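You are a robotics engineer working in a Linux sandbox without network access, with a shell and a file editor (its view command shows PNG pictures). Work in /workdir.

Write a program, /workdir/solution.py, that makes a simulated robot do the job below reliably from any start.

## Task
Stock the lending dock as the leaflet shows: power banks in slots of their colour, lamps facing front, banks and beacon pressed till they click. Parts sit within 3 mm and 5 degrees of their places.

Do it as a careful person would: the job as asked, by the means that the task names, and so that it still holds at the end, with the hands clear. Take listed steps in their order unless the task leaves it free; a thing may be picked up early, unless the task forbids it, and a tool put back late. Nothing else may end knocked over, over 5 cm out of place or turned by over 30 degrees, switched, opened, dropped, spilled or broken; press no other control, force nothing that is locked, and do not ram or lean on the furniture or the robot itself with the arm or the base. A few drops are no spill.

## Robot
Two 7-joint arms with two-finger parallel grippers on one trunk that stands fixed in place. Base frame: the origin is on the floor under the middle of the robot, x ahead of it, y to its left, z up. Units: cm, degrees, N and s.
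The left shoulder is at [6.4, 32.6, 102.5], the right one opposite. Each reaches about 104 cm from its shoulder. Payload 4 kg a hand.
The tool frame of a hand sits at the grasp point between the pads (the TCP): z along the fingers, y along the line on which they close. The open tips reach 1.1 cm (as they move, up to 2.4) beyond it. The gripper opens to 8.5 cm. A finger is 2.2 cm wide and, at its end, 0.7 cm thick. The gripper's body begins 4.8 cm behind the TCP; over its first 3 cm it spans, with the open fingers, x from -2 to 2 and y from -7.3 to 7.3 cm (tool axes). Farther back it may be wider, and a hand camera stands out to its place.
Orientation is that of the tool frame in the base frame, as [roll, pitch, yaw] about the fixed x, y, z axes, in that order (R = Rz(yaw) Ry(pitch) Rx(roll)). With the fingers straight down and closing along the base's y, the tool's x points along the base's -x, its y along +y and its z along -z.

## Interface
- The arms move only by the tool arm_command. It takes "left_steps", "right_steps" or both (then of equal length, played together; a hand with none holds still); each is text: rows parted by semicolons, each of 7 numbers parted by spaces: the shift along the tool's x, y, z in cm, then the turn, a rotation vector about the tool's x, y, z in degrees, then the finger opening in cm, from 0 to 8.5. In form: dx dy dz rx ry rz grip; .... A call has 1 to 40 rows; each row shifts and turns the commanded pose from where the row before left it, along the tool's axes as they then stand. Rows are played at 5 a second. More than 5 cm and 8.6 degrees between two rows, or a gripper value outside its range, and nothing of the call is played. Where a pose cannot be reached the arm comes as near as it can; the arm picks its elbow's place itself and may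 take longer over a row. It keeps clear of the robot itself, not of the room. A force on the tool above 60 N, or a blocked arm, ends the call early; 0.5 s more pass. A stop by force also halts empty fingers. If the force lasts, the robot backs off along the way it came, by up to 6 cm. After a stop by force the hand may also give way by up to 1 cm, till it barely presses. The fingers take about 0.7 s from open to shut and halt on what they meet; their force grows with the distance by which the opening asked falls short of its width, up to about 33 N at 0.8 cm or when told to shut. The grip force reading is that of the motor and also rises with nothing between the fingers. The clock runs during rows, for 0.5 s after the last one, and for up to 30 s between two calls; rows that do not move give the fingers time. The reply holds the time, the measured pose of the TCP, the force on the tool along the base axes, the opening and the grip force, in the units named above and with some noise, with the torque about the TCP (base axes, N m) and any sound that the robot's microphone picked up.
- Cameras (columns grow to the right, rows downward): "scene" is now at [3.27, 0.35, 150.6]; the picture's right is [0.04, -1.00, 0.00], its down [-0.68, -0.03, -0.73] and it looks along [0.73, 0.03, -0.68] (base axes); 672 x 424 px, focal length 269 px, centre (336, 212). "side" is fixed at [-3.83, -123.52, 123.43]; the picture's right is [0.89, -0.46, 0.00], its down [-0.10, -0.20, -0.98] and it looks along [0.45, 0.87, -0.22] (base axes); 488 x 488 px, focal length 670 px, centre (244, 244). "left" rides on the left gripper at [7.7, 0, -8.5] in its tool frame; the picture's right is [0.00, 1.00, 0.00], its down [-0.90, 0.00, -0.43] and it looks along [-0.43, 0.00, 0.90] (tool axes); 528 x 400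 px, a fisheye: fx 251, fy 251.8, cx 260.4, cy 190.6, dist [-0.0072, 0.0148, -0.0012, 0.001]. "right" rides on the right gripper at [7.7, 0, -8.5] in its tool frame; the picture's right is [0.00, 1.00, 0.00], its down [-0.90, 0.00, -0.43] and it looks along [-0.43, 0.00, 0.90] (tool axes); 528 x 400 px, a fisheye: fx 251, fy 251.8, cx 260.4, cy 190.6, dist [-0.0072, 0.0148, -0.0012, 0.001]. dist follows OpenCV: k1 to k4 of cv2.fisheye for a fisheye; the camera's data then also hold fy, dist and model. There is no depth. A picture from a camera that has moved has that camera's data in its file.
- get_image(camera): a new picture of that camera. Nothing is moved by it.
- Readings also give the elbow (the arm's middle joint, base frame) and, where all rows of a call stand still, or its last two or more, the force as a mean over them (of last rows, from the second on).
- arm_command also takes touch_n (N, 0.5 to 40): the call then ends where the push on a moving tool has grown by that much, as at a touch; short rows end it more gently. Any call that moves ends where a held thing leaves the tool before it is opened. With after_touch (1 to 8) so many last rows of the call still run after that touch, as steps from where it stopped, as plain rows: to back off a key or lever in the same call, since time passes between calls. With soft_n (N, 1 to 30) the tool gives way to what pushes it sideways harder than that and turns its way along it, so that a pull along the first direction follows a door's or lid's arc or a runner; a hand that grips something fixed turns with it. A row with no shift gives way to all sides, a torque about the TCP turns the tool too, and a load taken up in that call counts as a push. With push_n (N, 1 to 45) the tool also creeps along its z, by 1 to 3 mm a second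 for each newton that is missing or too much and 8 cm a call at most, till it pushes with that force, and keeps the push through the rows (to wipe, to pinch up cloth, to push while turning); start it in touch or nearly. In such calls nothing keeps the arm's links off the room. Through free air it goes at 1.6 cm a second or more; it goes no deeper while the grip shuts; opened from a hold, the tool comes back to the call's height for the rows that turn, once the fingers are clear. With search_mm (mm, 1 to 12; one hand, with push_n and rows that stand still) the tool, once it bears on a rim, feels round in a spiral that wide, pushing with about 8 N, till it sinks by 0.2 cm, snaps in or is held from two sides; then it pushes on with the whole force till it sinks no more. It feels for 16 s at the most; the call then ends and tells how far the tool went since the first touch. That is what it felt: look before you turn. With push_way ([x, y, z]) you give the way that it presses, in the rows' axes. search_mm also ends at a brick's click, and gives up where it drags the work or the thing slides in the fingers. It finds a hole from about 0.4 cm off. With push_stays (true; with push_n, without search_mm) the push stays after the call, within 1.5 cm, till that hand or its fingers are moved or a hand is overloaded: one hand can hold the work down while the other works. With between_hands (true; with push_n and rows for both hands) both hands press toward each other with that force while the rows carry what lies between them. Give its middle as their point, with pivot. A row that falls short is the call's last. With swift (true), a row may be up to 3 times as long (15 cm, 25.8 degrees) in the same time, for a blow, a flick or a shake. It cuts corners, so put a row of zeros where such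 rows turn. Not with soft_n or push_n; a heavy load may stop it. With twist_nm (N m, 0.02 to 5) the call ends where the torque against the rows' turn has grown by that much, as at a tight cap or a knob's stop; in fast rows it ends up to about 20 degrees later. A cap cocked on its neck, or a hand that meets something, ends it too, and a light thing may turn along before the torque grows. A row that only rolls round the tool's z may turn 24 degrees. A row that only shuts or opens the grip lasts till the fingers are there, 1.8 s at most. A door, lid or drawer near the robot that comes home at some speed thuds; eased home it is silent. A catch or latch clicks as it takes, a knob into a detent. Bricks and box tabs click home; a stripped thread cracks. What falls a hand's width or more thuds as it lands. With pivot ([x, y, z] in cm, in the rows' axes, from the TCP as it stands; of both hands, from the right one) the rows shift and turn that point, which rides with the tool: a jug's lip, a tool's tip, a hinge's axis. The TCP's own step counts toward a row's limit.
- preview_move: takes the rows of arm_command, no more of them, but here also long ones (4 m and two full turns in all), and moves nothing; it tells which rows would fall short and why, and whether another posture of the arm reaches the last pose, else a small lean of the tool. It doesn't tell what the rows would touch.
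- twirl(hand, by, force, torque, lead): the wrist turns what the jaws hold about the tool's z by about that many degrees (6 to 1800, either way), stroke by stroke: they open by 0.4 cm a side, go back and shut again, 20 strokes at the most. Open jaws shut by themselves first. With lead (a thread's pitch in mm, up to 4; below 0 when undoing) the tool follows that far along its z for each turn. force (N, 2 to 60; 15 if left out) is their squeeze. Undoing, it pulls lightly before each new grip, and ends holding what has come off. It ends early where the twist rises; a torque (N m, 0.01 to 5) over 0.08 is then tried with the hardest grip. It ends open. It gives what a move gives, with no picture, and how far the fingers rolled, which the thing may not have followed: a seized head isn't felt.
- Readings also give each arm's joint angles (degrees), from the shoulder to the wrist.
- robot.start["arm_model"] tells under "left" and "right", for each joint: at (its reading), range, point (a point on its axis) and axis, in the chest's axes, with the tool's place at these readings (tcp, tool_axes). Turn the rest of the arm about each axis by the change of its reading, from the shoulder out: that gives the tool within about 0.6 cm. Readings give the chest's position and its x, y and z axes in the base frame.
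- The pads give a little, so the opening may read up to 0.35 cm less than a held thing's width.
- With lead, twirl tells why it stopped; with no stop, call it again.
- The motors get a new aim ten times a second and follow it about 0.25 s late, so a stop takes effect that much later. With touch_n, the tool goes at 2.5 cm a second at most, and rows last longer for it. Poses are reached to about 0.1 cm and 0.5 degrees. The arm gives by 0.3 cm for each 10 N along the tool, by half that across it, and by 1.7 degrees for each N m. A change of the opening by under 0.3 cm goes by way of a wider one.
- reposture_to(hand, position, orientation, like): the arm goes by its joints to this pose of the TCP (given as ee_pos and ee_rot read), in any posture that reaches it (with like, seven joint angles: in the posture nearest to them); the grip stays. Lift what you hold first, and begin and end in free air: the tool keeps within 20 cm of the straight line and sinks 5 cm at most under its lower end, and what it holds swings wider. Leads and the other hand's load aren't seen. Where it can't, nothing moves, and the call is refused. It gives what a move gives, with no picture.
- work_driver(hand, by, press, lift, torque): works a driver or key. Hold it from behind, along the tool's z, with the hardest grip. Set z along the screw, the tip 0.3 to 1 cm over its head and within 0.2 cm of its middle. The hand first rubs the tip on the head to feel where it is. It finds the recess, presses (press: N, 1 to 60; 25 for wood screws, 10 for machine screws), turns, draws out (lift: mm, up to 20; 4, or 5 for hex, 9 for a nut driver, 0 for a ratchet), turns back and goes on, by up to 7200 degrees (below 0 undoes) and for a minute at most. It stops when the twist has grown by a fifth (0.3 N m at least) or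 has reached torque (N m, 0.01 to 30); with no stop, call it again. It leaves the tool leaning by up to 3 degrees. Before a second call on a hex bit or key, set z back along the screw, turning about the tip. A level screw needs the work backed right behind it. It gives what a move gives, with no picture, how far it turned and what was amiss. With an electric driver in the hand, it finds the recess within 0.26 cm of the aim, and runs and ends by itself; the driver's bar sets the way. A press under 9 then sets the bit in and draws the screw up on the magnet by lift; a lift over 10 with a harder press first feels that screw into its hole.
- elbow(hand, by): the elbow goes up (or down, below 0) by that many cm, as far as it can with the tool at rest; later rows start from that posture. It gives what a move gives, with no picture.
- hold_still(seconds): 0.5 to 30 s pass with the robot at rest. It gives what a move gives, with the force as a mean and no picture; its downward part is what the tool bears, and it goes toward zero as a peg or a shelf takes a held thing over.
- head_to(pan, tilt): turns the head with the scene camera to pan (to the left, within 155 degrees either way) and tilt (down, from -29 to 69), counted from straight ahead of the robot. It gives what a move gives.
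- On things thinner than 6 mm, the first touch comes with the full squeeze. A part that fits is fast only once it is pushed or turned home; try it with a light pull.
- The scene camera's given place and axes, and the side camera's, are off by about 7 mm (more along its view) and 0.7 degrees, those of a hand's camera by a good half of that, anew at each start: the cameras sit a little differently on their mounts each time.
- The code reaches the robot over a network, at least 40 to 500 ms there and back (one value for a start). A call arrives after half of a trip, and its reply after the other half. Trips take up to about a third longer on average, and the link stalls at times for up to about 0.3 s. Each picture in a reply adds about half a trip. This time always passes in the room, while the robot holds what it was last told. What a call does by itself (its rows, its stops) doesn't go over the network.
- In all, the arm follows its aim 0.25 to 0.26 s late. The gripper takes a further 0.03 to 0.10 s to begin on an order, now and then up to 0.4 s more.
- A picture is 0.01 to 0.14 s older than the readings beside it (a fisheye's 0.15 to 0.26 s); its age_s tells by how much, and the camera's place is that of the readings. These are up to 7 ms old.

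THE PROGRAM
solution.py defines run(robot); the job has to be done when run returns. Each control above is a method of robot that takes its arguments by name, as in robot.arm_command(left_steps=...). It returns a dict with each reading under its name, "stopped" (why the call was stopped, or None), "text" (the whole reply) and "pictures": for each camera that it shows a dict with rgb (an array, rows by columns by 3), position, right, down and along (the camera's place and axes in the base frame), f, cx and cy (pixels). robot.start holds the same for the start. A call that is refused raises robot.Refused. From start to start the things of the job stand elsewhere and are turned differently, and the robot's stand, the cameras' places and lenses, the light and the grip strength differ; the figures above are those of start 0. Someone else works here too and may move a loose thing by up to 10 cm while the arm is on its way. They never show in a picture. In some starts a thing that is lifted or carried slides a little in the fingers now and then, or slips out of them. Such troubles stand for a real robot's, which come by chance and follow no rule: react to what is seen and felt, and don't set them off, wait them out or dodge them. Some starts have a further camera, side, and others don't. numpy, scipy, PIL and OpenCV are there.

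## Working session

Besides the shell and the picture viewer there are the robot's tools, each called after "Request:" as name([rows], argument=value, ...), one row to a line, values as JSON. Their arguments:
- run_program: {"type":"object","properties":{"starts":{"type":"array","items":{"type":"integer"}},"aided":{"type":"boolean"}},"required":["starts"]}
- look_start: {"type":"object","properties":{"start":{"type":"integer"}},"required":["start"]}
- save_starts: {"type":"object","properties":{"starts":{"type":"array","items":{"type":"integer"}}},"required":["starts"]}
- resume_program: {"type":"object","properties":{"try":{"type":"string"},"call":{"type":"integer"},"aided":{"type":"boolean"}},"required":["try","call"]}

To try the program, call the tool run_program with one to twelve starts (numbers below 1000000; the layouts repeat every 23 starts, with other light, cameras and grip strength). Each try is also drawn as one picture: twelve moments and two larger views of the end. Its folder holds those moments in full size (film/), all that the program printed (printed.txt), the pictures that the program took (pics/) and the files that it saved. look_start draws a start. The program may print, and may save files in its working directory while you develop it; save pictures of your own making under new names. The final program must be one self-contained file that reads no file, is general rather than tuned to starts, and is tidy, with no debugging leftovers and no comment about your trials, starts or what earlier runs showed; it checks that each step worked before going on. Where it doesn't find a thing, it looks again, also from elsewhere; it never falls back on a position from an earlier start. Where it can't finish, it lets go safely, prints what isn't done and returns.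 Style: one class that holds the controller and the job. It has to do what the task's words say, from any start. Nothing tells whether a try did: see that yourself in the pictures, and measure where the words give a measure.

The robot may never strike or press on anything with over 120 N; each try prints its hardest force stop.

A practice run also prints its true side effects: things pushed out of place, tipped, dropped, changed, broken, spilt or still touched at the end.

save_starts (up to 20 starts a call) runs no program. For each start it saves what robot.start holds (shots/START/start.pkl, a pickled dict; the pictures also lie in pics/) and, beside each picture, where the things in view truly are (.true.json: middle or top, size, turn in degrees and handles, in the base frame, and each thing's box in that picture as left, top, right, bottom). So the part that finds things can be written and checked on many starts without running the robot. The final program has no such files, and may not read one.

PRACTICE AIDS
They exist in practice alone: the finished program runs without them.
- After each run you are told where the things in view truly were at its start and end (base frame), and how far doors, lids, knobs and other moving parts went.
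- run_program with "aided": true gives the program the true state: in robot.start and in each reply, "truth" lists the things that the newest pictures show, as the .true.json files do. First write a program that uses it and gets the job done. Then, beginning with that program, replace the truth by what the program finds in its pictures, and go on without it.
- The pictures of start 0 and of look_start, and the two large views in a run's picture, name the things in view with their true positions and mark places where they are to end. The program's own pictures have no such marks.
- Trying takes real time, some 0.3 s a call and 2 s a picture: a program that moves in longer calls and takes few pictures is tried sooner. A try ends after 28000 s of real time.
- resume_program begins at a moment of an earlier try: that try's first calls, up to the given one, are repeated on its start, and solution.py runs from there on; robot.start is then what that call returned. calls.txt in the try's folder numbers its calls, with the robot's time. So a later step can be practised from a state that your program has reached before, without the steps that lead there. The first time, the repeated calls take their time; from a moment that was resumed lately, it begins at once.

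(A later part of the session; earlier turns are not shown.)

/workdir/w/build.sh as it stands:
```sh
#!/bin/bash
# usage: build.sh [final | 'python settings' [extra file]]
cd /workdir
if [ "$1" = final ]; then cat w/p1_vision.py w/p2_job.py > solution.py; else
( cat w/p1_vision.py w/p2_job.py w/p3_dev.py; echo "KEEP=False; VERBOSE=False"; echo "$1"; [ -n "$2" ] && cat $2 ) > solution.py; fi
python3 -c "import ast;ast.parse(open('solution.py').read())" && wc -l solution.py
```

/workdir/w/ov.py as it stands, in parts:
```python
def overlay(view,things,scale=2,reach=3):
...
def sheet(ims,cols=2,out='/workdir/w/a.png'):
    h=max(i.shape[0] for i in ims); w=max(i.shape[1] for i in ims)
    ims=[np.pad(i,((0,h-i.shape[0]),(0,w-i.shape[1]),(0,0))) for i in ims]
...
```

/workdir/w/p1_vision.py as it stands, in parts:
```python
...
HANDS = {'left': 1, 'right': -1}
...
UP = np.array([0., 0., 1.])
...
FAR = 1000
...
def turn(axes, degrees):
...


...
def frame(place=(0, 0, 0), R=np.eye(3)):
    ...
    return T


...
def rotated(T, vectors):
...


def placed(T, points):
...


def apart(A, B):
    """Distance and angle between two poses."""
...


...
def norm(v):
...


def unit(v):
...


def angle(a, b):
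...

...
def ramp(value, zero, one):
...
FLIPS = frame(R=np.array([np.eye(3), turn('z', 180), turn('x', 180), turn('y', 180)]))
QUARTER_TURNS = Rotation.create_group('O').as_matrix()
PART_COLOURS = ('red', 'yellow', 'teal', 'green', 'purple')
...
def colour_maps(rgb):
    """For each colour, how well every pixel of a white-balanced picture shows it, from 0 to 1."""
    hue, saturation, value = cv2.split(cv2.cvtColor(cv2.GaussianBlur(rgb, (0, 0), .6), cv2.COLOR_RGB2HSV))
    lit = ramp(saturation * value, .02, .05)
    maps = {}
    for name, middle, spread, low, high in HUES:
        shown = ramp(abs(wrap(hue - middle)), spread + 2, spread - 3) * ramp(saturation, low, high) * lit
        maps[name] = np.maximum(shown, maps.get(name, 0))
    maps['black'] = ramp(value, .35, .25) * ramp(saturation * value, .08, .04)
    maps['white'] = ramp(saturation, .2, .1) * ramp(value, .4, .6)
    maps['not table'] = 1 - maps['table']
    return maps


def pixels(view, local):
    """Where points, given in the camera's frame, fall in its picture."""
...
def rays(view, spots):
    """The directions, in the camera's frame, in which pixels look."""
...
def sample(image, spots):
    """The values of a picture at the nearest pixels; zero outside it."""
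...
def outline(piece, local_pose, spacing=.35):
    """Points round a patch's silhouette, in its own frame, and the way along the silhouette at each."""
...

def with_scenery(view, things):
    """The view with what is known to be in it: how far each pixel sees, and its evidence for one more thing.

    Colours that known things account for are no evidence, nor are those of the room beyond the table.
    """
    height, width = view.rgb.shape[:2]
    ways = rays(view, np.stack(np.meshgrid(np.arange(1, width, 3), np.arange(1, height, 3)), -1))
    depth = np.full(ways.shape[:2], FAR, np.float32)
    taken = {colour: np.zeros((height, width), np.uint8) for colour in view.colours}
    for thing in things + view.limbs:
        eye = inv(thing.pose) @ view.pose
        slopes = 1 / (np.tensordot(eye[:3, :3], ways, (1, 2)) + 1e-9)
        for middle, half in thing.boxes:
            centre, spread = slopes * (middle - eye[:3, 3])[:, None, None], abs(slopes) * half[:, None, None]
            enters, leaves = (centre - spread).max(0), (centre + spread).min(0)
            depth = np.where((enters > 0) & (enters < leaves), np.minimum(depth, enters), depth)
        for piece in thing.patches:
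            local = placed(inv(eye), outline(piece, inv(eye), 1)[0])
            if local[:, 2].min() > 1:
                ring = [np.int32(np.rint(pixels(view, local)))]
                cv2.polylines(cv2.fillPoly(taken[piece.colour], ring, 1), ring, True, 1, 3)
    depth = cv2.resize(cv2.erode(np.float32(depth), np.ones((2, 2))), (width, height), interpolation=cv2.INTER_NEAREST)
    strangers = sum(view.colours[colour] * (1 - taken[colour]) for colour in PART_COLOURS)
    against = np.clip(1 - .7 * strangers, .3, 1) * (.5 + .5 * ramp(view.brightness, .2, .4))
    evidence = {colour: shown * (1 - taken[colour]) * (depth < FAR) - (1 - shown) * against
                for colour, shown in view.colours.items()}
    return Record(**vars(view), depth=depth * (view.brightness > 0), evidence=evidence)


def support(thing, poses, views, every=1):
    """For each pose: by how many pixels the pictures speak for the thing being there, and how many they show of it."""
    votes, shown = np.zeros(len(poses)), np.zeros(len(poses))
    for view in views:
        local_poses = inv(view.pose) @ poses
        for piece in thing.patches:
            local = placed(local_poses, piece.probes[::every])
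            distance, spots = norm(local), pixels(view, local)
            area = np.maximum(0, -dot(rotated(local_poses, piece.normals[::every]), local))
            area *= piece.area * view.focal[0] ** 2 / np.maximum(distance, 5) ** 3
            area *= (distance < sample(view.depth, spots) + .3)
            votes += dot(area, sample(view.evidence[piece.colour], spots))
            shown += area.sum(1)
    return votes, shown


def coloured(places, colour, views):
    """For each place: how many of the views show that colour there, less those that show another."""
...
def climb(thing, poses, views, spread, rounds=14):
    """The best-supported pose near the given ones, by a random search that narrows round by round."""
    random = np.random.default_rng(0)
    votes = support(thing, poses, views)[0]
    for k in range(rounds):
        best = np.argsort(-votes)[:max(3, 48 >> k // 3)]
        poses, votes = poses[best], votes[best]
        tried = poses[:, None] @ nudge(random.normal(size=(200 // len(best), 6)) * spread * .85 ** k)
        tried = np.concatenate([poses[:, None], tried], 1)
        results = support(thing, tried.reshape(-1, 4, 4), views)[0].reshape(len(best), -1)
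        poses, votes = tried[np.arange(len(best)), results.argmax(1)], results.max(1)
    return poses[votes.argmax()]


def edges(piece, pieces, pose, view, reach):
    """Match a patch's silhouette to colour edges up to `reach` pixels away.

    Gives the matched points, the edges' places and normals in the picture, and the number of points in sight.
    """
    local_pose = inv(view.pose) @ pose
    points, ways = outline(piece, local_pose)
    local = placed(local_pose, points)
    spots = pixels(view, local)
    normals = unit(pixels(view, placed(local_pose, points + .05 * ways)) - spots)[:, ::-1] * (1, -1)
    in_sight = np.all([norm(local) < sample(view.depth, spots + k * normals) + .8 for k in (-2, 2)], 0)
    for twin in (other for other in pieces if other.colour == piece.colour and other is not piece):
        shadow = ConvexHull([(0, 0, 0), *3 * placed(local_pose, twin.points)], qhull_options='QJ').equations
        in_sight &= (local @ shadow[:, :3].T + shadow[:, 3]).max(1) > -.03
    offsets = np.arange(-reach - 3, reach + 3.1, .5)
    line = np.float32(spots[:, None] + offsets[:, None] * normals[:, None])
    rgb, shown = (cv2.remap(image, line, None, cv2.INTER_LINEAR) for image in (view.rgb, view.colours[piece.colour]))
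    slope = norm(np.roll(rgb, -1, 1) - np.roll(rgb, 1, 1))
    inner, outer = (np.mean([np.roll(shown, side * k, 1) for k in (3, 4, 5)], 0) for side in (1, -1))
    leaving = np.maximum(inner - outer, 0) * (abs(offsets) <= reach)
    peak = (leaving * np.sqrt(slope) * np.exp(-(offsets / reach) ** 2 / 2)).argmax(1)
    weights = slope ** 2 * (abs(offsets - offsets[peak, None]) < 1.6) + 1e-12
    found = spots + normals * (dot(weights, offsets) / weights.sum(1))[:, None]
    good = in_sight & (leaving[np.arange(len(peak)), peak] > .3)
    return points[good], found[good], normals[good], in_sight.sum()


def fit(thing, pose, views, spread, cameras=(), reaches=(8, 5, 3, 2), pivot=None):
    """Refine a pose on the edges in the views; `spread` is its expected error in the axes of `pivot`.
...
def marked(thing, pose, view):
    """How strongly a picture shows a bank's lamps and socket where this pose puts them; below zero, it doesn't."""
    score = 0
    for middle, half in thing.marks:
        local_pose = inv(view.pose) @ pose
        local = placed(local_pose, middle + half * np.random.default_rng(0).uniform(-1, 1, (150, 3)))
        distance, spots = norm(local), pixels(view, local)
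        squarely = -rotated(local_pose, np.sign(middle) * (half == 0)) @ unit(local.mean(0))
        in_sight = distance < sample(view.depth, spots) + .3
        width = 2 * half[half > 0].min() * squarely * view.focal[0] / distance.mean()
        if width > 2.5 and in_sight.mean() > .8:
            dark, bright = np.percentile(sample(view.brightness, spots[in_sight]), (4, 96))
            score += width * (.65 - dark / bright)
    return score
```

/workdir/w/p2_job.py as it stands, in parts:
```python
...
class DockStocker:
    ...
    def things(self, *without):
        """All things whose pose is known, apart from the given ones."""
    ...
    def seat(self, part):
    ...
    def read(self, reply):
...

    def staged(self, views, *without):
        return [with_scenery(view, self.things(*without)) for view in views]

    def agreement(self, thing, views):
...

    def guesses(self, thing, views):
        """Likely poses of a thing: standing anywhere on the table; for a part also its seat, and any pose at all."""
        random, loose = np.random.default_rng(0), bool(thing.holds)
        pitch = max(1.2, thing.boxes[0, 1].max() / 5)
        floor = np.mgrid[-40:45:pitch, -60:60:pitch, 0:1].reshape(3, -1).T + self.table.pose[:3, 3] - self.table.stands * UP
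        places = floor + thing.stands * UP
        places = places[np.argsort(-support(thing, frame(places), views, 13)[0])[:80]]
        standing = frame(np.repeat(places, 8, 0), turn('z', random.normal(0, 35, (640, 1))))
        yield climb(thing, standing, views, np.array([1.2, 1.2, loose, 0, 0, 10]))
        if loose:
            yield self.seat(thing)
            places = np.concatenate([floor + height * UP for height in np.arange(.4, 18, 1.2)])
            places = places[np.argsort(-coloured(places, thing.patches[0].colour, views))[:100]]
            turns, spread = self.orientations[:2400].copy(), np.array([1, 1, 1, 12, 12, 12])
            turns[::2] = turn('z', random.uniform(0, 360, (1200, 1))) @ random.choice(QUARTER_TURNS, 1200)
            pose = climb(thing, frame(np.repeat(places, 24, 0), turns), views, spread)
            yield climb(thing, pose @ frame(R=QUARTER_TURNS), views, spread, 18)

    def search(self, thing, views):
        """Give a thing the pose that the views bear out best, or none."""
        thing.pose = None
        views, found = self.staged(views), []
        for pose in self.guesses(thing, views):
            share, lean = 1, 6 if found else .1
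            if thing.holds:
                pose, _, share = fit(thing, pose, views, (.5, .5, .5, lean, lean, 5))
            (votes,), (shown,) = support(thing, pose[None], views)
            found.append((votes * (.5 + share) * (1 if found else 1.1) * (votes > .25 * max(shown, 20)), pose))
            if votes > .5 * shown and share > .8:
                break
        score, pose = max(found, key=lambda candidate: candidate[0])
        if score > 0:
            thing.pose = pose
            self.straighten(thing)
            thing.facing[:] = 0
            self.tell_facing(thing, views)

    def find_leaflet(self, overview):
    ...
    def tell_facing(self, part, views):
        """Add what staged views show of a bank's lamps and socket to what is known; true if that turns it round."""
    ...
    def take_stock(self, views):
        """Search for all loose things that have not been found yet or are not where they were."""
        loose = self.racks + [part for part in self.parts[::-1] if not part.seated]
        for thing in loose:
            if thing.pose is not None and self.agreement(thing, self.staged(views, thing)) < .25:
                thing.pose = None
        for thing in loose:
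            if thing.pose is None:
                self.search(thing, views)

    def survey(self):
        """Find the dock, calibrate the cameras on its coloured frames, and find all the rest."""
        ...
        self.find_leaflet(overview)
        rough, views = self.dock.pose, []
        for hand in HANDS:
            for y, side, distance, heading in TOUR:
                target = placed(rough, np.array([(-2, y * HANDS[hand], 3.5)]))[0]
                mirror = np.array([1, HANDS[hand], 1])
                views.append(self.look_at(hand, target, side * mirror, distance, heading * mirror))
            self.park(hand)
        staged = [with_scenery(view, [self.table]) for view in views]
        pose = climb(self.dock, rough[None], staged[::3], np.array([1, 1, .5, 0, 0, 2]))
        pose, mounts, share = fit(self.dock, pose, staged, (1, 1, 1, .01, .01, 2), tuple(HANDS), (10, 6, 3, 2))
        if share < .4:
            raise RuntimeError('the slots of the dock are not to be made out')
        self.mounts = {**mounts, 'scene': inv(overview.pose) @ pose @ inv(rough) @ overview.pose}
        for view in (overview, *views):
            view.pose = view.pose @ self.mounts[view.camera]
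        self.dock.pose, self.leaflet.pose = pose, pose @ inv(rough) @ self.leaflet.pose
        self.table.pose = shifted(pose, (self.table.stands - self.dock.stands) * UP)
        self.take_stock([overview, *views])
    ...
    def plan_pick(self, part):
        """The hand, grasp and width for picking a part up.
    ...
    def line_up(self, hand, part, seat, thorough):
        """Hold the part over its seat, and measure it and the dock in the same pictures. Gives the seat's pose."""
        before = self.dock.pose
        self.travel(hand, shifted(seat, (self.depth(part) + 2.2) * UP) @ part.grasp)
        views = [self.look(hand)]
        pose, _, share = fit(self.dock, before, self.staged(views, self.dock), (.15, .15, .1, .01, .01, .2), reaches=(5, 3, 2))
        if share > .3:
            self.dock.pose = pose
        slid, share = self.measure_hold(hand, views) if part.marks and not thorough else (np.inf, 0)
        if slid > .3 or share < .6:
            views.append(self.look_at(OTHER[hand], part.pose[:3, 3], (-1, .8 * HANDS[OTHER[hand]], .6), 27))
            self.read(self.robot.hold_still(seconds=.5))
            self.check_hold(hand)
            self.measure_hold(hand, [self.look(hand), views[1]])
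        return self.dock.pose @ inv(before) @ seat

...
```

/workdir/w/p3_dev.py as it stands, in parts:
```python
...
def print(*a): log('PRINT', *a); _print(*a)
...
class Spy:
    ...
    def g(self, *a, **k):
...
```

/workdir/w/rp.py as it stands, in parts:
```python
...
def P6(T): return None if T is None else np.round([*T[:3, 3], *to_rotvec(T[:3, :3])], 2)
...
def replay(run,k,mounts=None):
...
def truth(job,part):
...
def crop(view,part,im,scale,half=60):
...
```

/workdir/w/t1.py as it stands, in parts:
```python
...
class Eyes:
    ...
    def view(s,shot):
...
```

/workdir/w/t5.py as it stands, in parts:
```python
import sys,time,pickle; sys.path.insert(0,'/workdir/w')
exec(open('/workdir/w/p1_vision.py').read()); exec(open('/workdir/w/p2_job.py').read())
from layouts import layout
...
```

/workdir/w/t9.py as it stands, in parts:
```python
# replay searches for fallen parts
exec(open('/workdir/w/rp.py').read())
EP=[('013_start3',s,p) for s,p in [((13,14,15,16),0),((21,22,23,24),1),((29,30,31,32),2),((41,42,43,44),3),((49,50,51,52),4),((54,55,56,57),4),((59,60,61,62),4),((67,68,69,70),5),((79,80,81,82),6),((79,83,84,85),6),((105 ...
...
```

```bash
cd /workdir/w; python3 - <<'E'
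def sub(path, a, b, n=1):
    s=open(path).read(); assert s.count(a)==n,(a,s.count(a)); open(path,'w').write(s.replace(a,b))
P='p1_vision.py'; J='p2_job.py'
sub(P,'''    """For each colour, how well every pixel of a white-balanced picture shows it, from 0 to 1."""
''','''    """For each colour, how well every pixel of a white-balanced picture shows it, from 0 to 255."""
''')
sub(P,"    return maps\n","    return {name: np.uint8(255 * shown) for name, shown in maps.items()}\n")
s=open(P).read()
a=s.index("def with_scenery"); b=s.index("def support")
s=s[:a]+'''def with_scenery(view, things, sought):
    """The view with the known things in it: how far each pixel sees, and its evidence for the sought thing's colours.

    Colours that the known things account for are no evidence, nor are those of the room beyond the table.
    """
    height, width = view.brightness.shape
    ways = rays(view, np.stack(np.meshgrid(np.arange(1, width, 3), np.arange(1, height, 3)), -1))
    depth = np.full(ways.shape[:2], FAR, np.float32)
    unexplained = {colour: shown.copy() for colour, shown in view.colours.items()}
    for thing in things + view.limbs:
        eye = inv(thing.pose) @ view.pose
        slopes = 1 / (np.tensordot(eye[:3, :3], ways, (1, 2)) + 1e-9)
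        for middle, half in thing.boxes:
            centre, spread = slopes * (middle - eye[:3, 3])[:, None, None], abs(slopes) * half[:, None, None]
            enters, leaves = (centre - spread).max(0), (centre + spread).min(0)
            depth = np.where((enters > 0) & (enters < leaves), np.minimum(depth, enters), depth)
        for piece in thing.patches:
            local = placed(inv(eye), outline(piece, inv(eye), 1)[0])
            if local[:, 2].min() > 1:
                ring = [np.int32(np.rint(pixels(view, local)))]
                cv2.polylines(cv2.fillPoly(unexplained[piece.colour], ring, 0), ring, True, 0, 3)
    depth = cv2.erode(np.float32(depth), np.ones((2, 2)))
    depth = cv2.resize(depth, (width, height), interpolation=cv2.INTER_NEAREST)
    strangers = sum(np.float32(unexplained[colour]) for colour in PART_COLOURS) / 255
    against = np.clip(1 - .7 * strangers, .3, 1) * (.5 + .5 * ramp(view.brightness, .2, .4))
    evidence = {colour: (unexplained[colour] * (depth < FAR) - (255 - view.colours[colour]) * against) / 255
                for colour in {piece.colour for piece in sought.patches}}
    return Record(**vars(view), depth=depth * (view.brightness > 0), evidence=evidence)


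'''+s[b:]
open(P,'w').write(s)
sub(P,"inner, outer = (np.mean([np.roll(shown, side * k, 1) for k in (3, 4, 5)], 0) for side in (1, -1))","inner, outer = (np.mean([np.roll(shown, side * k, 1) for k in (3, 4, 5)], 0) / 255 for side in (1, -1))")
sub(P,"    votes = support(thing, poses, views)[0]\n","    votes = support(thing, poses, views, 3)[0]\n")
sub(J,'''    def staged(self, views, *without):
        return [with_scenery(view, self.things(*without)) for view in views]
''','''    def staged(self, views, sought):
        return [with_scenery(view, self.things(sought), sought) for view in views]
''')
sub(J,"views, found = self.staged(views), []","views, found = self.staged(views, thing), []")
sub(J,"with_scenery(view, [self.table])","with_scenery(view, [self.table], self.dock)")
s=open(J).read()
a=s.index("    def guesses"); b=s.index("    def search")
s=s[:a]+'''    def guesses(self, thing, views):
        """Likely poses of a thing: standing anywhere on the table; for a part also its seat, and any pose at all."""
        random, is_part = np.random.default_rng(0), bool(thing.holds)
        surface = self.table.pose[:3, 3] - self.table.stands * UP
        if is_part:
            places = surface + np.mgrid[-40:45:1.2, -60:60:1.2, .4:18:1.2].reshape(3, -1).T
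            votes = coloured(places, thing.patches[0].colour, views)
        else:
            x, y, yaw = np.mgrid[-40:45:2.4, -60:60:2.4, -30:31:30].reshape(3, -1)
            places = surface + np.column_stack([x, y, 0 * x + thing.stands])
            votes = support(thing, frame(places, turn('z', yaw[:, None])), views, 13)[0]
        places = places[np.argsort(-votes)[:100]]
        standing = np.repeat(places * (1, 1, 0) + (surface[2] + thing.stands) * UP, 8, 0)
        turns = turn('z', random.normal(0, 35, (800, 1)))
        yield climb(thing, frame(standing, turns), views, np.array([1.2, 1.2, is_part, 0, 0, 10]))
        if is_part:
            yield self.seat(thing)
            turns, spread = self.orientations[:2400].copy(), np.array([1, 1, 1, 12, 12, 12])
            turns[::2] = turn('z', random.uniform(0, 360, (1200, 1))) @ random.choice(QUARTER_TURNS, 1200)
            pose = climb(thing, frame(np.repeat(places, 24, 0), turns), views, spread)
            yield climb(thing, pose @ frame(R=QUARTER_TURNS), views, spread, 18)

'''+s[b:]
open(J,'w').write(s)
E
cat > t6.py <<'E'
exec(open('/workdir/w/rp.py').read())
import resource
def mem(s): print(s,resource.getrusage(resource.RUSAGE_SELF).ru_maxrss//1024,'MB')
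mem('start')
rs=[replay('015_start104',k) for k in range(1,12)]; views=[v for _,v in rs]; job=replay('015_start104',12)[0]; del rs
mem('views'); v=views[1]
st=job.staged(views,job.dock); mem('staged'); print({k:str(c.dtype) for k,c in st[1].evidence.items()},st[1].depth.dtype); del st
job.search(job.parts[0],views); mem('search')
job.search(job.racks[0],views); mem('search rack')
job.plan_pick(job.parts[7]); mem('plan')
E
python3 t6.py
cat > t10.py <<'E'
# replay the survey's search on stored shots
exec(open('/workdir/w/rp.py').read())
for run in sys.argv[1:]:
    rs=[replay(run,k) for k in range(1,12)]; job=rs[0][0]; views=[v for _,v in rs]; tr=[t for j,_ in rs for t in j.truth]
    it=iter(views); job.look=lambda c:next(it); job.look_at=lambda *a,**k:next(it); job.park=lambda h:0
    job.read=lambda r:0; job.robot.head_to=lambda **k:0; job.table.pose=frame((60,0,69))
    n=[0]; g=job.guesses
    def gg(*a):
        for p in g(*a): n[0]+=1; yield p
    job.guesses=gg; t0=time.time(); job.survey(); job.truth=tr
    E=np.array([p.pose[:3,3]-truth(job,p)[:3,3] for p in job.parts]); Y=[apart(p.pose,truth(job,p))[1] for p in job.parts]
    rk=[min(norm(r.pose[:2,3]-t['centre'][:2]) for t in tr if 'rack' in t['name']) for r in job.racks]
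    print(run,f'{time.time()-t0:.0f}s guesses',n[0],'xy',abs(E[:,:2]).max().round(2),'z',E[:,2].min().round(2),E[:,2].max().round(2),'rot',np.round(max(Y),1),'racks',np.round(rk,1),flush=True)
E
cd ../runs; L=$(ls -d 015* 012*); cd ../w; (python3 t10.py $(echo $L | cut -d' ' -f1-8) > o1.txt 2>&1 & python3 t10.py $(echo $L | cut -d' ' -f9-) > o2.txt 2>&1; wait); tail -n 12 o1.txt o2.txt
```

```text
start 83 MB
views 189 MB
staged 226 MB
{'yellow': 'float32', 'white': 'float32', 'purple': 'float32', 'red': 'float32', 'table': 'float32', 'teal': 'float32'} float32
search 226 MB
search rack 226 MB
plan 226 MB
==> o1.txt <==
012_start0 35s guesses 13 xy 0.12 z -0.11 0.03 rot 0.7 racks [0.3 0.4]
012_start18 33s guesses 11 xy 0.1 z -0.28 -0.18 rot 0.8 racks [0.  0.2]
012_start2 30s guesses 11 xy 0.12 z -0.31 -0.21 rot 0.9 racks [0.2 0.2]
012_start6 35s guesses 11 xy 0.09 z -0.04 0.06 rot 0.6 racks [0.3 1.1]
015_start102 39s guesses 11 xy 0.12 z -0.06 0.12 rot 0.7 racks [0.2 0.7]
015_start103 38s guesses 11 xy 0.18 z -0.07 0.2 rot 180.0 racks [0.1 0.2]
015_start104 39s guesses 11 xy 0.07 z -0.27 -0.15 rot 0.8 racks [0.1 0.1]
015_start105 43s guesses 11 xy 0.13 z -0.1 0.1 rot 0.6 racks [0.  0.4]

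==> o2.txt <==
015_start107 36s guesses 13 xy 0.13 z -0.4 -0.26 rot 1.0 racks [0.2 0.3]
015_start108 33s guesses 11 xy 0.07 z -0.11 0.03 rot 1.2 racks [0.1 0.1]
015_start109 35s guesses 13 xy 0.17 z -0.16 -0.0 rot 1.1 racks [0.3 0.6]
015_start111 36s guesses 11 xy 0.11 z -0.21 0.02 rot 0.6 racks [0.1 0.1]
015_start114 58s guesses 17 xy 0.16 z 0.02 0.19 rot 2.2 racks [0.4 0.1]
015_start116 38s guesses 11 xy 0.17 z -0.35 -0.14 rot 1.1 racks [0.1 0.3]
015_start118 46s guesses 13 xy 0.15 z -0.29 0.05 rot 0.9 racks [0.2 0.1]
015_start119 49s guesses 11 xy 0.21 z -0.45 -0.23 rot 180.0 racks [0.3 0.2]
```

```bash
cd /workdir/w; sed -e "s/^for run in/ZS=float(sys.argv.pop(1)); _fit=fit; _climb=climb\ndef climb(t,p,v,s,*a):\n    if t.name=='dock' and ZS<1: s=s*(1,1,0,1,1,1)\n    return _climb(t,p,v,s,*a)\ndef fit(t,p,v,s,*a,**k):\n    if t.name=='dock':\n        r=_fit(t,p,v,(1,1,ZS,.01,.01,2),*a,**k); print('  share %.3f'%r[2],P6(r[0])[2],*[P6(m) for m in r[1].values()]); return r\n    return _fit(t,p,v,s,*a,**k)\nfor run in/" t10.py > t11.py
cat >> t11.py <<'E'
    print('    ',*[f'{p.name[0]}{np.round(p.facing[:2]).astype(int)}{"WRONG" if y>90 else ""}' for p,y in zip(job.parts[:6],Y)])
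E
R="015_start103 015_start107 015_start119 015_start114 012_start2"; (python3 t11.py 1 $R > o1.txt 2>&1 & python3 t11.py .02 $R > o2.txt 2>&1; wait); cat o1.txt; echo; cat o2.txt
```

```text
  share 0.968 77.64 [ 0.28 -0.19  0.55 -0.25  0.26 -0.05] [-0.13  0.31  0.2   0.19 -0.33  0.1 ]
015_start103 44s guesses 11 xy 0.18 z -0.07 0.2 rot 180.0 racks [0.1 0.2]
     t[0 0]WRONG r[9 0] y[ 5 -4] y[9 0] t[9 1] r[9 0]
  share 0.981 77.28 [ 0.03  0.06 -0.7   0.16 -0.18  0.37] [-0.13 -0.48 -0.53  0.31 -0.19  0.11]
015_start107 42s guesses 13 xy 0.13 z -0.4 -0.26 rot 1.0 racks [0.2 0.3]
     t[ 2 -9] r[17  0] y[10  1] y[18  2] t[12  1] r[ 8 -1]
  share 0.976 77.3 [ 0.14  0.04  0.29 -0.29 -0.24 -0.08] [-0.06 -0.08 -1.02  0.66  0.28 -0.5 ]
015_start119 38s guesses 11 xy 0.21 z -0.45 -0.23 rot 180.0 racks [0.3 0.2]
     t[0 0]WRONG r[12  0] y[6 2] y[13  1] t[5 2] r[ 3 -2]
  share 0.975 77.64 [ 0.14  0.09 -0.14 -0.44 -0.08 -0.14] [0.38 0.28 0.18 0.4  0.28 0.09]
015_start114 53s guesses 17 xy 0.16 z 0.02 0.19 rot 2.2 racks [0.4 0.1]
     t[ 0 -9] r[14 -1] y[  3 -13] y[14  0] t[7 1] r[20  2]
  share 0.983 77.28 [-0.1   0.03  0.47  0.06 -0.43  0.41] [ 0.66 -0.43 -0.12 -0.39  0.1  -0.14]
012_start2 43s guesses 11 xy 0.12 z -0.31 -0.21 rot 0.9 racks [0.2 0.2]
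     t[ 7 -1] r[11  1] y[ 7 -2] y[17  3] t[23  3] r[25  3]

  share 0.968 77.52 [ 0.27 -0.25  0.64 -0.21  0.29 -0.03] [-0.15  0.3   0.31  0.35 -0.31  0.11]
015_start103 49s guesses 13 xy 0.15 z -0.23 0.07 rot 180.0 racks [0.1 0.2]
     t[0 0]WRONG r[ 8 -1] y[ 5 -3] y[9 0] t[9 1] r[ 9 -1]
  share 0.980 77.47 [ 0.03  0.12 -0.84  0.05 -0.22  0.36] [-0.1  -0.42 -0.68  0.17 -0.22  0.1 ]
015_start107 41s guesses 13 xy 0.1 z -0.2 -0.06 rot 1.2 racks [0.2 0.3]
     t[ 2 -9] r[17  0] y[10  1] y[18  2] t[12  1] r[8 0]
  share 0.976 77.47 [ 0.14  0.1   0.16 -0.4  -0.27 -0.09] [-0.03 -0.03 -1.15  0.53  0.25 -0.51]
015_start119 37s guesses 11 xy 0.19 z -0.27 -0.05 rot 180.0 racks [0.3 0.1]
     t[0 0]WRONG r[12  0] y[6 2] y[12  1] t[6 2] r[ 3 -2]
  share 0.974 77.52 [ 0.14  0.04 -0.04 -0.37 -0.06 -0.14] [0.35 0.24 0.29 0.48 0.3  0.09]
015_start114 52s guesses 17 xy 0.44 z -0.04 2.11 rot 175.7 racks [0.4 0.1]
     t[ 0 -9] r[14 -1] y[  3 -13] y[14  0] t[7 1] r[20  2]
  share 0.983 77.46 [-0.11  0.11  0.32 -0.01 -0.43  0.4 ] [ 0.66 -0.4  -0.25 -0.54  0.12 -0.14]
012_start2 44s guesses 11 xy 0.08 z -0.12 -0.03 rot 0.8 racks [0.2 0.3]
     t[7 0] r[11  1] y[ 7 -1] y[17  3] t[15  3] r[23  3]
```

```bash
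cd /workdir/w; python3 - <<'E'
def sub(path, a, b, n=1):
    s=open(path).read(); assert s.count(a)==n,(a,s.count(a)); open(path,'w').write(s.replace(a,b))
J='p2_job.py'
sub(J,"np.array([1, 1, .5, 0, 0, 2])","np.array([1, 1, 0, 0, 0, 2])")
sub(J,"(1, 1, 1, .01, .01, 2), tuple(HANDS)","(1, 1, .02, .01, .01, 2), tuple(HANDS)")
E
cat > sv.py <<'E'
exec(open('/workdir/w/rp.py').read())
def surveyed(run):
    import os
    rs=[replay(run,k) for k in range(1,12)]; job=rs[0][0]; views=[v for _,v in rs]; tr=[t for j,_ in rs for t in j.truth]
    it=iter(views); job.look=lambda c:next(it); job.look_at=lambda *a,**k:next(it); job.park=lambda h:0
    job.read=lambda r:0; job.robot.head_to=lambda **k:0; job.table.pose=frame((60,0,69))
    job.survey(); job.truth=tr; return job,views
E
cat > t6.py <<'E'
exec(open('/workdir/w/sv.py').read())
job,views=surveyed('015_start114')
for p in job.parts: print(p.name,p.pose[:3,3]-truth(job,p)[:3,3],angle(p.pose[:3,2],UP).round())
p=job.parts[6]; T=truth(job,p); vs=job.staged(views,p); print('true',support(p,T[None],vs),fit(p,T,vs,(.5,.5,.5,.1,.1,5))[2])
for g in job.guesses(p,vs):
    f=fit(p,g,vs,(.5,.5,.5,1,1,5)); print(P6(g),support(p,g[None],vs),P6(f[0]),support(p,f[0][None],vs),f[2])
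p.pose=T; ims=[]
for v in vs[1:]:
    ims.append(crop(v,p,overlay(v,[p],2),2,35))
for v in vs[1:]:
    ims.append(crop(v,p,cv2.resize(np.uint8(np.repeat((v.evidence['green'][::-1,::-1,None]+1)*127,3,2)),None,fx=2,fy=2),2,35))
job,views=surveyed('015_start103'); p=job.parts[0]; vs=job.staged(views,p)
for v in vs[1:]:
    pose=fit(p,p.pose,[v],(.15,.15,.15,.3,.3,.3),reaches=(3,))[0]; print(np.round([marked(p,pose@f,v) for f in FLIPS],1),end=' ')
    ims.append(crop(v,p,overlay(v,[],1),1,70))
sheet(ims,10)
E
python3 t6.py
```

```text
teal [ 0.04 -0.02 -0.01] 0.0
red [ 0.08 -0.1   0.01] 0.0
yellow [-0.06 -0.02  0.05] 0.0
yellow [ 0.03 -0.16 -0.  ] 0.0
teal [-0.05 -0.04  0.05] 0.0
red [-0.05  0.03  0.03] 0.0
beacon [-0.03 -0.06 -0.04] 0.0
sign [0.44 0.3  2.11] 141.0
true (array([2440.09]), array([3085.89])) 0.9302325581395349
[ 47.34 -18.32  78.62   0.     0.    60.39] (array([2586.97]), array([3184.19])) [ 47.37 -18.36  78.47  -0.09   0.09  58.98] (array([2586.87]), array([3109.99])) 0.9205298013245033
[61.31 -4.5  82.32 -0.    0.    0.04] (array([-6214.33]), array([6305.06])) [61.31 -4.5  82.32 -0.    0.    0.04] (array([-6214.33]), array([6305.06])) 0.0
[ 47.37 -18.35  78.53  -2.52   0.43 113.96] (array([2659.56]), array([3137.68])) [ 47.38 -18.39  78.47  -1.99   0.58 116.25] (array([2663.28]), array([3109.72])) 0.9304635761589404
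[0 0 0 0] [ 0.   0.  -2.2  0.4] [0 0 0 0] [ 0.   0.  -0.2 -0.2] [0 0 0 0] [ 0.   0.  -3.6 -0.2] [ 0.   0.  -1.5  0. ] [0 0 0 0] [ 0.   0.  -0.5 -0.4] [0 0 0 0] 
```

View /workdir/w/a.png

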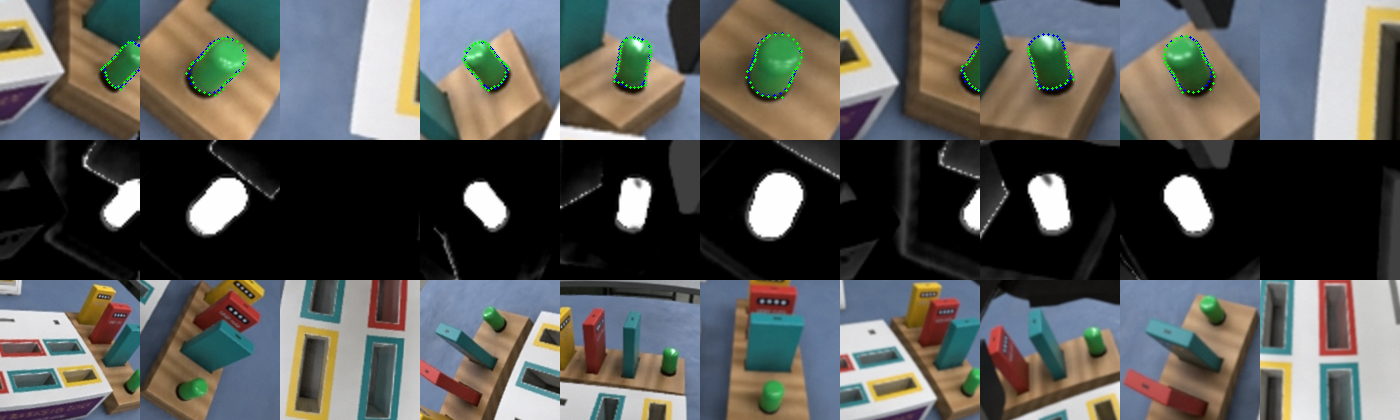

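```bash
cd /workdir/w; cat > t6.py <<'E'
exec(open('/workdir/w/sv.py').read())
job,views=surveyed('015_start114')
p=job.parts[7]; T=truth(job,p)
for q in job.parts: q.pose=None
vs=job.staged(views,p); print('true',P6(T),support(p,T[None],vs),fit(p,T,vs,(.5,.5,.5,.1,.1,5))[2])
for g in job.guesses(p,vs):
    f=fit(p,g,vs,(.5,.5,.5,1,1,5)); print(P6(g),support(p,g[None],vs),P6(f[0]),support(p,f[0][None],vs),f[2])
p.pose=T; ims=[]
for v in vs[1:]:
    ims.append(crop(v,p,overlay(v,[p],1),1,80))
for v in vs[1:]:
    ims.append(crop(v,p,np.uint8(np.repeat((v.evidence['purple'][::-1,::-1,None]+1)*127,3,2)),1,80))
sheet(ims,10); print(job.whites)
E
python3 t6.py
```

```text
true [70.7 35.6 80.3  0.   0.  27. ] (array([2265.86]), array([9498.86])) 0.7505112474437627
[71.84 36.25 79.9   0.    0.   15.91] (array([2613.62]), array([7335.6])) [70.77 35.68 80.14  0.18  0.14 25.3 ] (array([2285.05]), array([9183.67])) 0.7659137577002053
[61.5   7.   84.22 -0.    0.    0.04] (array([-52546.62]), array([53156.8])) [61.79  7.   84.8   0.05  0.09 -0.61] (array([-56264.86]), array([56847.04])) 0.002803738317757009
[  71.1    36.2    82.63 -163.05  -23.6   -56.08] (array([2639.14]), array([5442.45])) [  71.31   35.94   82.27 -162.17  -22.97  -55.63] (array([2060.24]), array([5251.22])) 0.3315972222222222
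{'scene': array([169., 159., 145.])}
```

View /workdir/w/a.png

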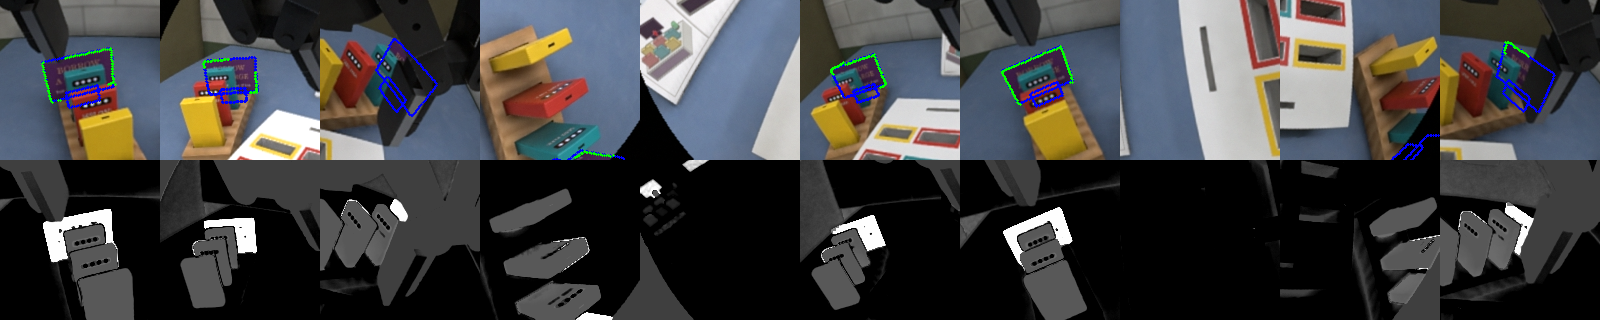

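```bash
cd /workdir/w; python3 - <<'E'
def sub(path, a, b, n=1):
    s=open(path).read(); assert s.count(a)==n,(a,s.count(a)); open(path,'w').write(s.replace(a,b))
J='p2_job.py'
sub(J,'''        """Give a thing the pose that the views bear out best, or none."""
''','''        """Give a thing the pose that the views bear out best, or none; true if they leave no doubt."""
''')
sub(J,'''            if votes > .5 * shown and share > .8:
                break
''','''            sure = votes > .5 * shown and share > .8
            if sure:
                break
''')
sub(J,'''            thing.facing[:] = 0
            self.tell_facing(thing, views)
''','''            thing.facing = 2.5 * (thing.pose @ FLIPS)[:, 2, 2]
            self.tell_facing(thing, views)
        return sure
''')
sub(J,'''        """Search for all loose things that have not been found yet or are not where they were."""
        loose = self.racks + [part for part in self.parts[::-1] if not part.seated]
''','''        """Search for all loose things that have not been found yet or are not where they were.

        Those that are left in doubt are searched once more when it is known what hides them.
        """
        loose = self.racks + [part for part in self.parts if not part.seated]
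''')
sub(J,'''        for thing in loose:
            if thing.pose is None:
                self.search(thing, views)
''','''        for thing in [thing for thing in loose if thing.pose is None and not self.search(thing, views)]:
            self.search(thing, views)
''')
E
cat > t6.py <<'E'
exec(open('/workdir/w/rp.py').read())
def ratio(pose,view,middle,half):
    L=inv(view.pose)@pose; local=placed(L,middle+half*np.random.default_rng(0).uniform(-1,1,(150,3))); d,spots=norm(local),pixels(view,local)
    sq=-rotated(L,np.sign(middle)*(half==0))@unit(local.mean(0)); ins=d<sample(view.depth,spots)+.3; w=2*half[half>0].min()*sq*view.focal[0]/d.mean()
    if w>2.5 and ins.mean()>.8:
        a,b=np.percentile(sample(view.brightness,spots[ins]),(4,96)); return w,a/b
import collections
for run in sys.argv[1:]:
    job0=replay(run,12)[0]; R=collections.defaultdict(list)
    for k in range(2,12):
        j,v=replay(run,k,job0.mounts); job0.truth=j.truth
        for p in job0.parts[:6]:
            vs=job0.staged([v],p)[0]; pose=fit(p,p.pose,[vs],(.15,.15,.15,.3,.3,.3),reaches=(3,))[0]
            for nm,m,h in (('socket',(0,0,5.4),(.4,1,0)),('top',(0,1.8,5.4),(.4,.7,0)),('lamps',(-.85,0,3.85),(0,2.4,.85)),('back',(.85,0,3.85),(0,2.4,.85))):
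                r=ratio(pose,vs,np.array(m),np.array(h))
                if r: R[nm,p.name[0]].append(r[1])
    print(run); 
    for nm in ('socket','top','lamps','back'): print('  ',nm,*[f'{c}{np.percentile(R[nm,c],(10,50,90))}' for c in 'try' if R[nm,c]])
E
python3 t6.py 012_start0 012_start18 012_start2 012_start6 015_start104 015_start105
```

```text
012_start0
   socket t[0.38 0.54 0.63] r[0.41 0.49 0.68] y[0.19 0.28 0.32]
   top t[0.96 0.97 0.98] r[0.93 0.97 0.98] y[0.96 0.97 0.98]
   lamps t[0.09 0.13 0.27] r[0.11 0.18 0.29] y[0.19 0.21 0.38]
   back t[0.95 0.96 0.97] r[0.91 0.92 0.93] y[0.94 0.95 0.96]
012_start18
   socket t[0.36 0.44 0.59] r[0.45 0.53 0.64] y[0.3  0.38 0.55]
   top t[0.94 0.95 0.97] r[0.94 0.97 0.98] y[0.96 0.98 0.98]
   lamps t[0.04 0.14 0.5 ] r[0.1  0.16 0.23] y[0.1  0.26 0.45]
   back t[0.93 0.93 0.94] r[0.89 0.9  0.91] y[0.96 0.97 0.98]
012_start2
   socket t[0.29 0.37 0.59] r[0.39 0.53 0.62] y[0.25 0.39 0.47]
   top t[0.96 0.97 0.97] r[0.95 0.97 0.98] y[0.95 0.98 0.99]
   lamps t[0.05 0.18 0.38] r[0.08 0.12 0.26] y[0.1  0.16 0.26]
   back t[0.91 0.93 0.94] r[0.9 0.9 0.9] y[0.95 0.96 0.96]
012_start6
   socket t[0.48 0.57 0.65] r[0.51 0.59 0.67] y[0.4  0.55 0.7 ]
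   top t[0.95 0.97 0.98] r[0.95 0.97 0.98] y[0.97 0.97 0.98]
   lamps t[0.14 0.35 0.68] r[0.24 0.34 0.58] y[0.27 0.37 0.48]
   back t[0.91 0.91 0.91] r[0.88 0.9  0.91] y[0.95 0.96 0.97]
015_start104
   socket t[0.33 0.45 0.59] r[0.41 0.51 0.6 ] y[0.27 0.45 0.6 ]
   top t[0.96 0.97 0.98] r[0.96 0.97 0.98] y[0.97 0.98 0.98]
   lamps t[0.11 0.21 0.55] r[0.29 0.4  0.63] y[0.17 0.23 0.41]
   back t[0.89 0.9  0.92] r[0.86 0.91 0.94] y[0.88 0.93 0.97]
015_start105
   socket t[0.44 0.61 0.68] r[0.51 0.55 0.71] y[0.38 0.6  0.67]
   top t[0.95 0.97 0.98] r[0.95 0.97 0.98] y[0.91 0.98 0.99]
   lamps t[0.13 0.32 0.53] r[0.13 0.3  0.38] y[0.16 0.36 0.5 ]
   back t[0.93 0.94 0.94] r[0.92 0.93 0.93] y[0.93 0.93 0.93]
```

```bash
cd /workdir/w; python3 - <<'E'
def sub(path, a, b, n=1):
    s=open(path).read(); assert s.count(a)==n,(a,s.count(a)); open(path,'w').write(s.replace(a,b))
J='p2_job.py'; P='p1_vision.py'
sub(P,"(.65 - dark / bright)","(.74 - dark / bright)")
sub(J,"        if slid > .3 or share < .6:\n","        if slid > .3 or share < .6 or part.facing[0] < part.facing[1:].max() + 6:\n")
E
cat >> t10.py <<'E'
    print('    ',*[f'{p.name[0]}{np.round(p.facing[0]-p.facing[1:].max()).astype(int)}{"WRONG" if y>90 else ""}' for p,y in zip(job.parts[:6],Y)])
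E
cd ../runs; L=$(ls -d 015* 012*); cd ../w; (python3 t10.py $(echo $L | cut -d' ' -f1-8) > o1.txt 2>&1 & python3 t10.py $(echo $L | cut -d' ' -f9-) > o2.txt 2>&1; wait); cat o1.txt o2.txt | paste - -
```

```text
012_start0 57s guesses 17 xy 0.12 z -0.15 -0.01 rot 0.7 racks [0.3 0.2]	     t5 r14 y8 y16 t13 r10
012_start18 45s guesses 13 xy 0.12 z -0.12 -0.04 rot 0.7 racks [0.1 0.1]	     t5 r21 y7 y21 t24 r19
012_start2 49s guesses 15 xy 0.09 z -0.16 -0.03 rot 0.8 racks [0.2 0.2]	     t7 r11 y6 y16 t13 r23
012_start6 45s guesses 15 xy 0.09 z -0.14 0.0 rot 1.4 racks [0.3 0.2]	     t6 r7 y2 y10 t15 r11
015_start102 41s guesses 12 xy 0.13 z -0.13 0.04 rot 0.7 racks [0.2 0. ]	     t4 r10 y10 y10 t12 r9
015_start103 47s guesses 14 xy 0.15 z -0.22 0.07 rot 1.5 racks [0.1 0.3]	     t6 r13 y7 y13 t10 r11
015_start104 45s guesses 14 xy 0.09 z -0.13 -0.0 rot 0.8 racks [0.1 0.1]	     t9 r6 y7 y8 t14 r8
015_start105 38s guesses 12 xy 0.11 z -0.16 0.03 rot 0.8 racks [0.1 0.2]	     t7 r14 y5 y13 t14 r10
015_start107 58s guesses 16 xy 0.1 z -0.2 -0.05 rot 1.2 racks [0.1 0.3]	     t8 r21 y9 y8 t12 r9
015_start108 40s guesses 11 xy 0.07 z -0.14 0.01 rot 1.1 racks [0.1 0.1]	     t8 r10 y7 y11 t17 r14
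015_start109 49s guesses 15 xy 0.18 z -0.15 0.0 rot 1.0 racks [0.3 0.5]	     t7 r6 y6 y5 t12 r7
015_start111 35s guesses 11 xy 0.11 z -0.21 0.01 rot 0.6 racks [0.1 0.1]	     t6 r15 y4 y16 t9 r7
015_start114 59s guesses 19 xy 0.16 z -0.12 0.05 rot 1.5 racks [0.2 0.2]	     t7 r18 y10 y10 t8 r12
015_start116 43s guesses 12 xy 0.16 z -0.18 0.03 rot 0.9 racks [0.3 0.6]	     t4 r12 y6 y14 t7 r6
015_start118 49s guesses 15 xy 0.15 z -0.3 0.05 rot 0.9 racks [0.2 0.1]	     t5 r19 y7 y9 t13 r11
015_start119 36s guesses 11 xy 0.19 z -0.27 -0.05 rot 0.6 racks [0.3 0.1]	     t6 r15 y5 y13 t4 r5
```

```bash
cd /workdir/w; grep -n "0.74\|\.74 - dark\|part.facing\[1:\].max() + 6\|return sure" p1_vision.py p2_job.py | cut -c1-160; pgrep -fa "t10.py|t11.py" | head -3; ./build.sh "KEEP=True; VERBOSE=False"
```

```text
p1_vision.py:481:            score += width * (.74 - dark / bright)
p2_job.py:289:        return sure
p2_job.py:568:        if slid > .3 or share < .6 or part.facing[0] < part.facing[1:].max() + 6:
1240 solution.py
```

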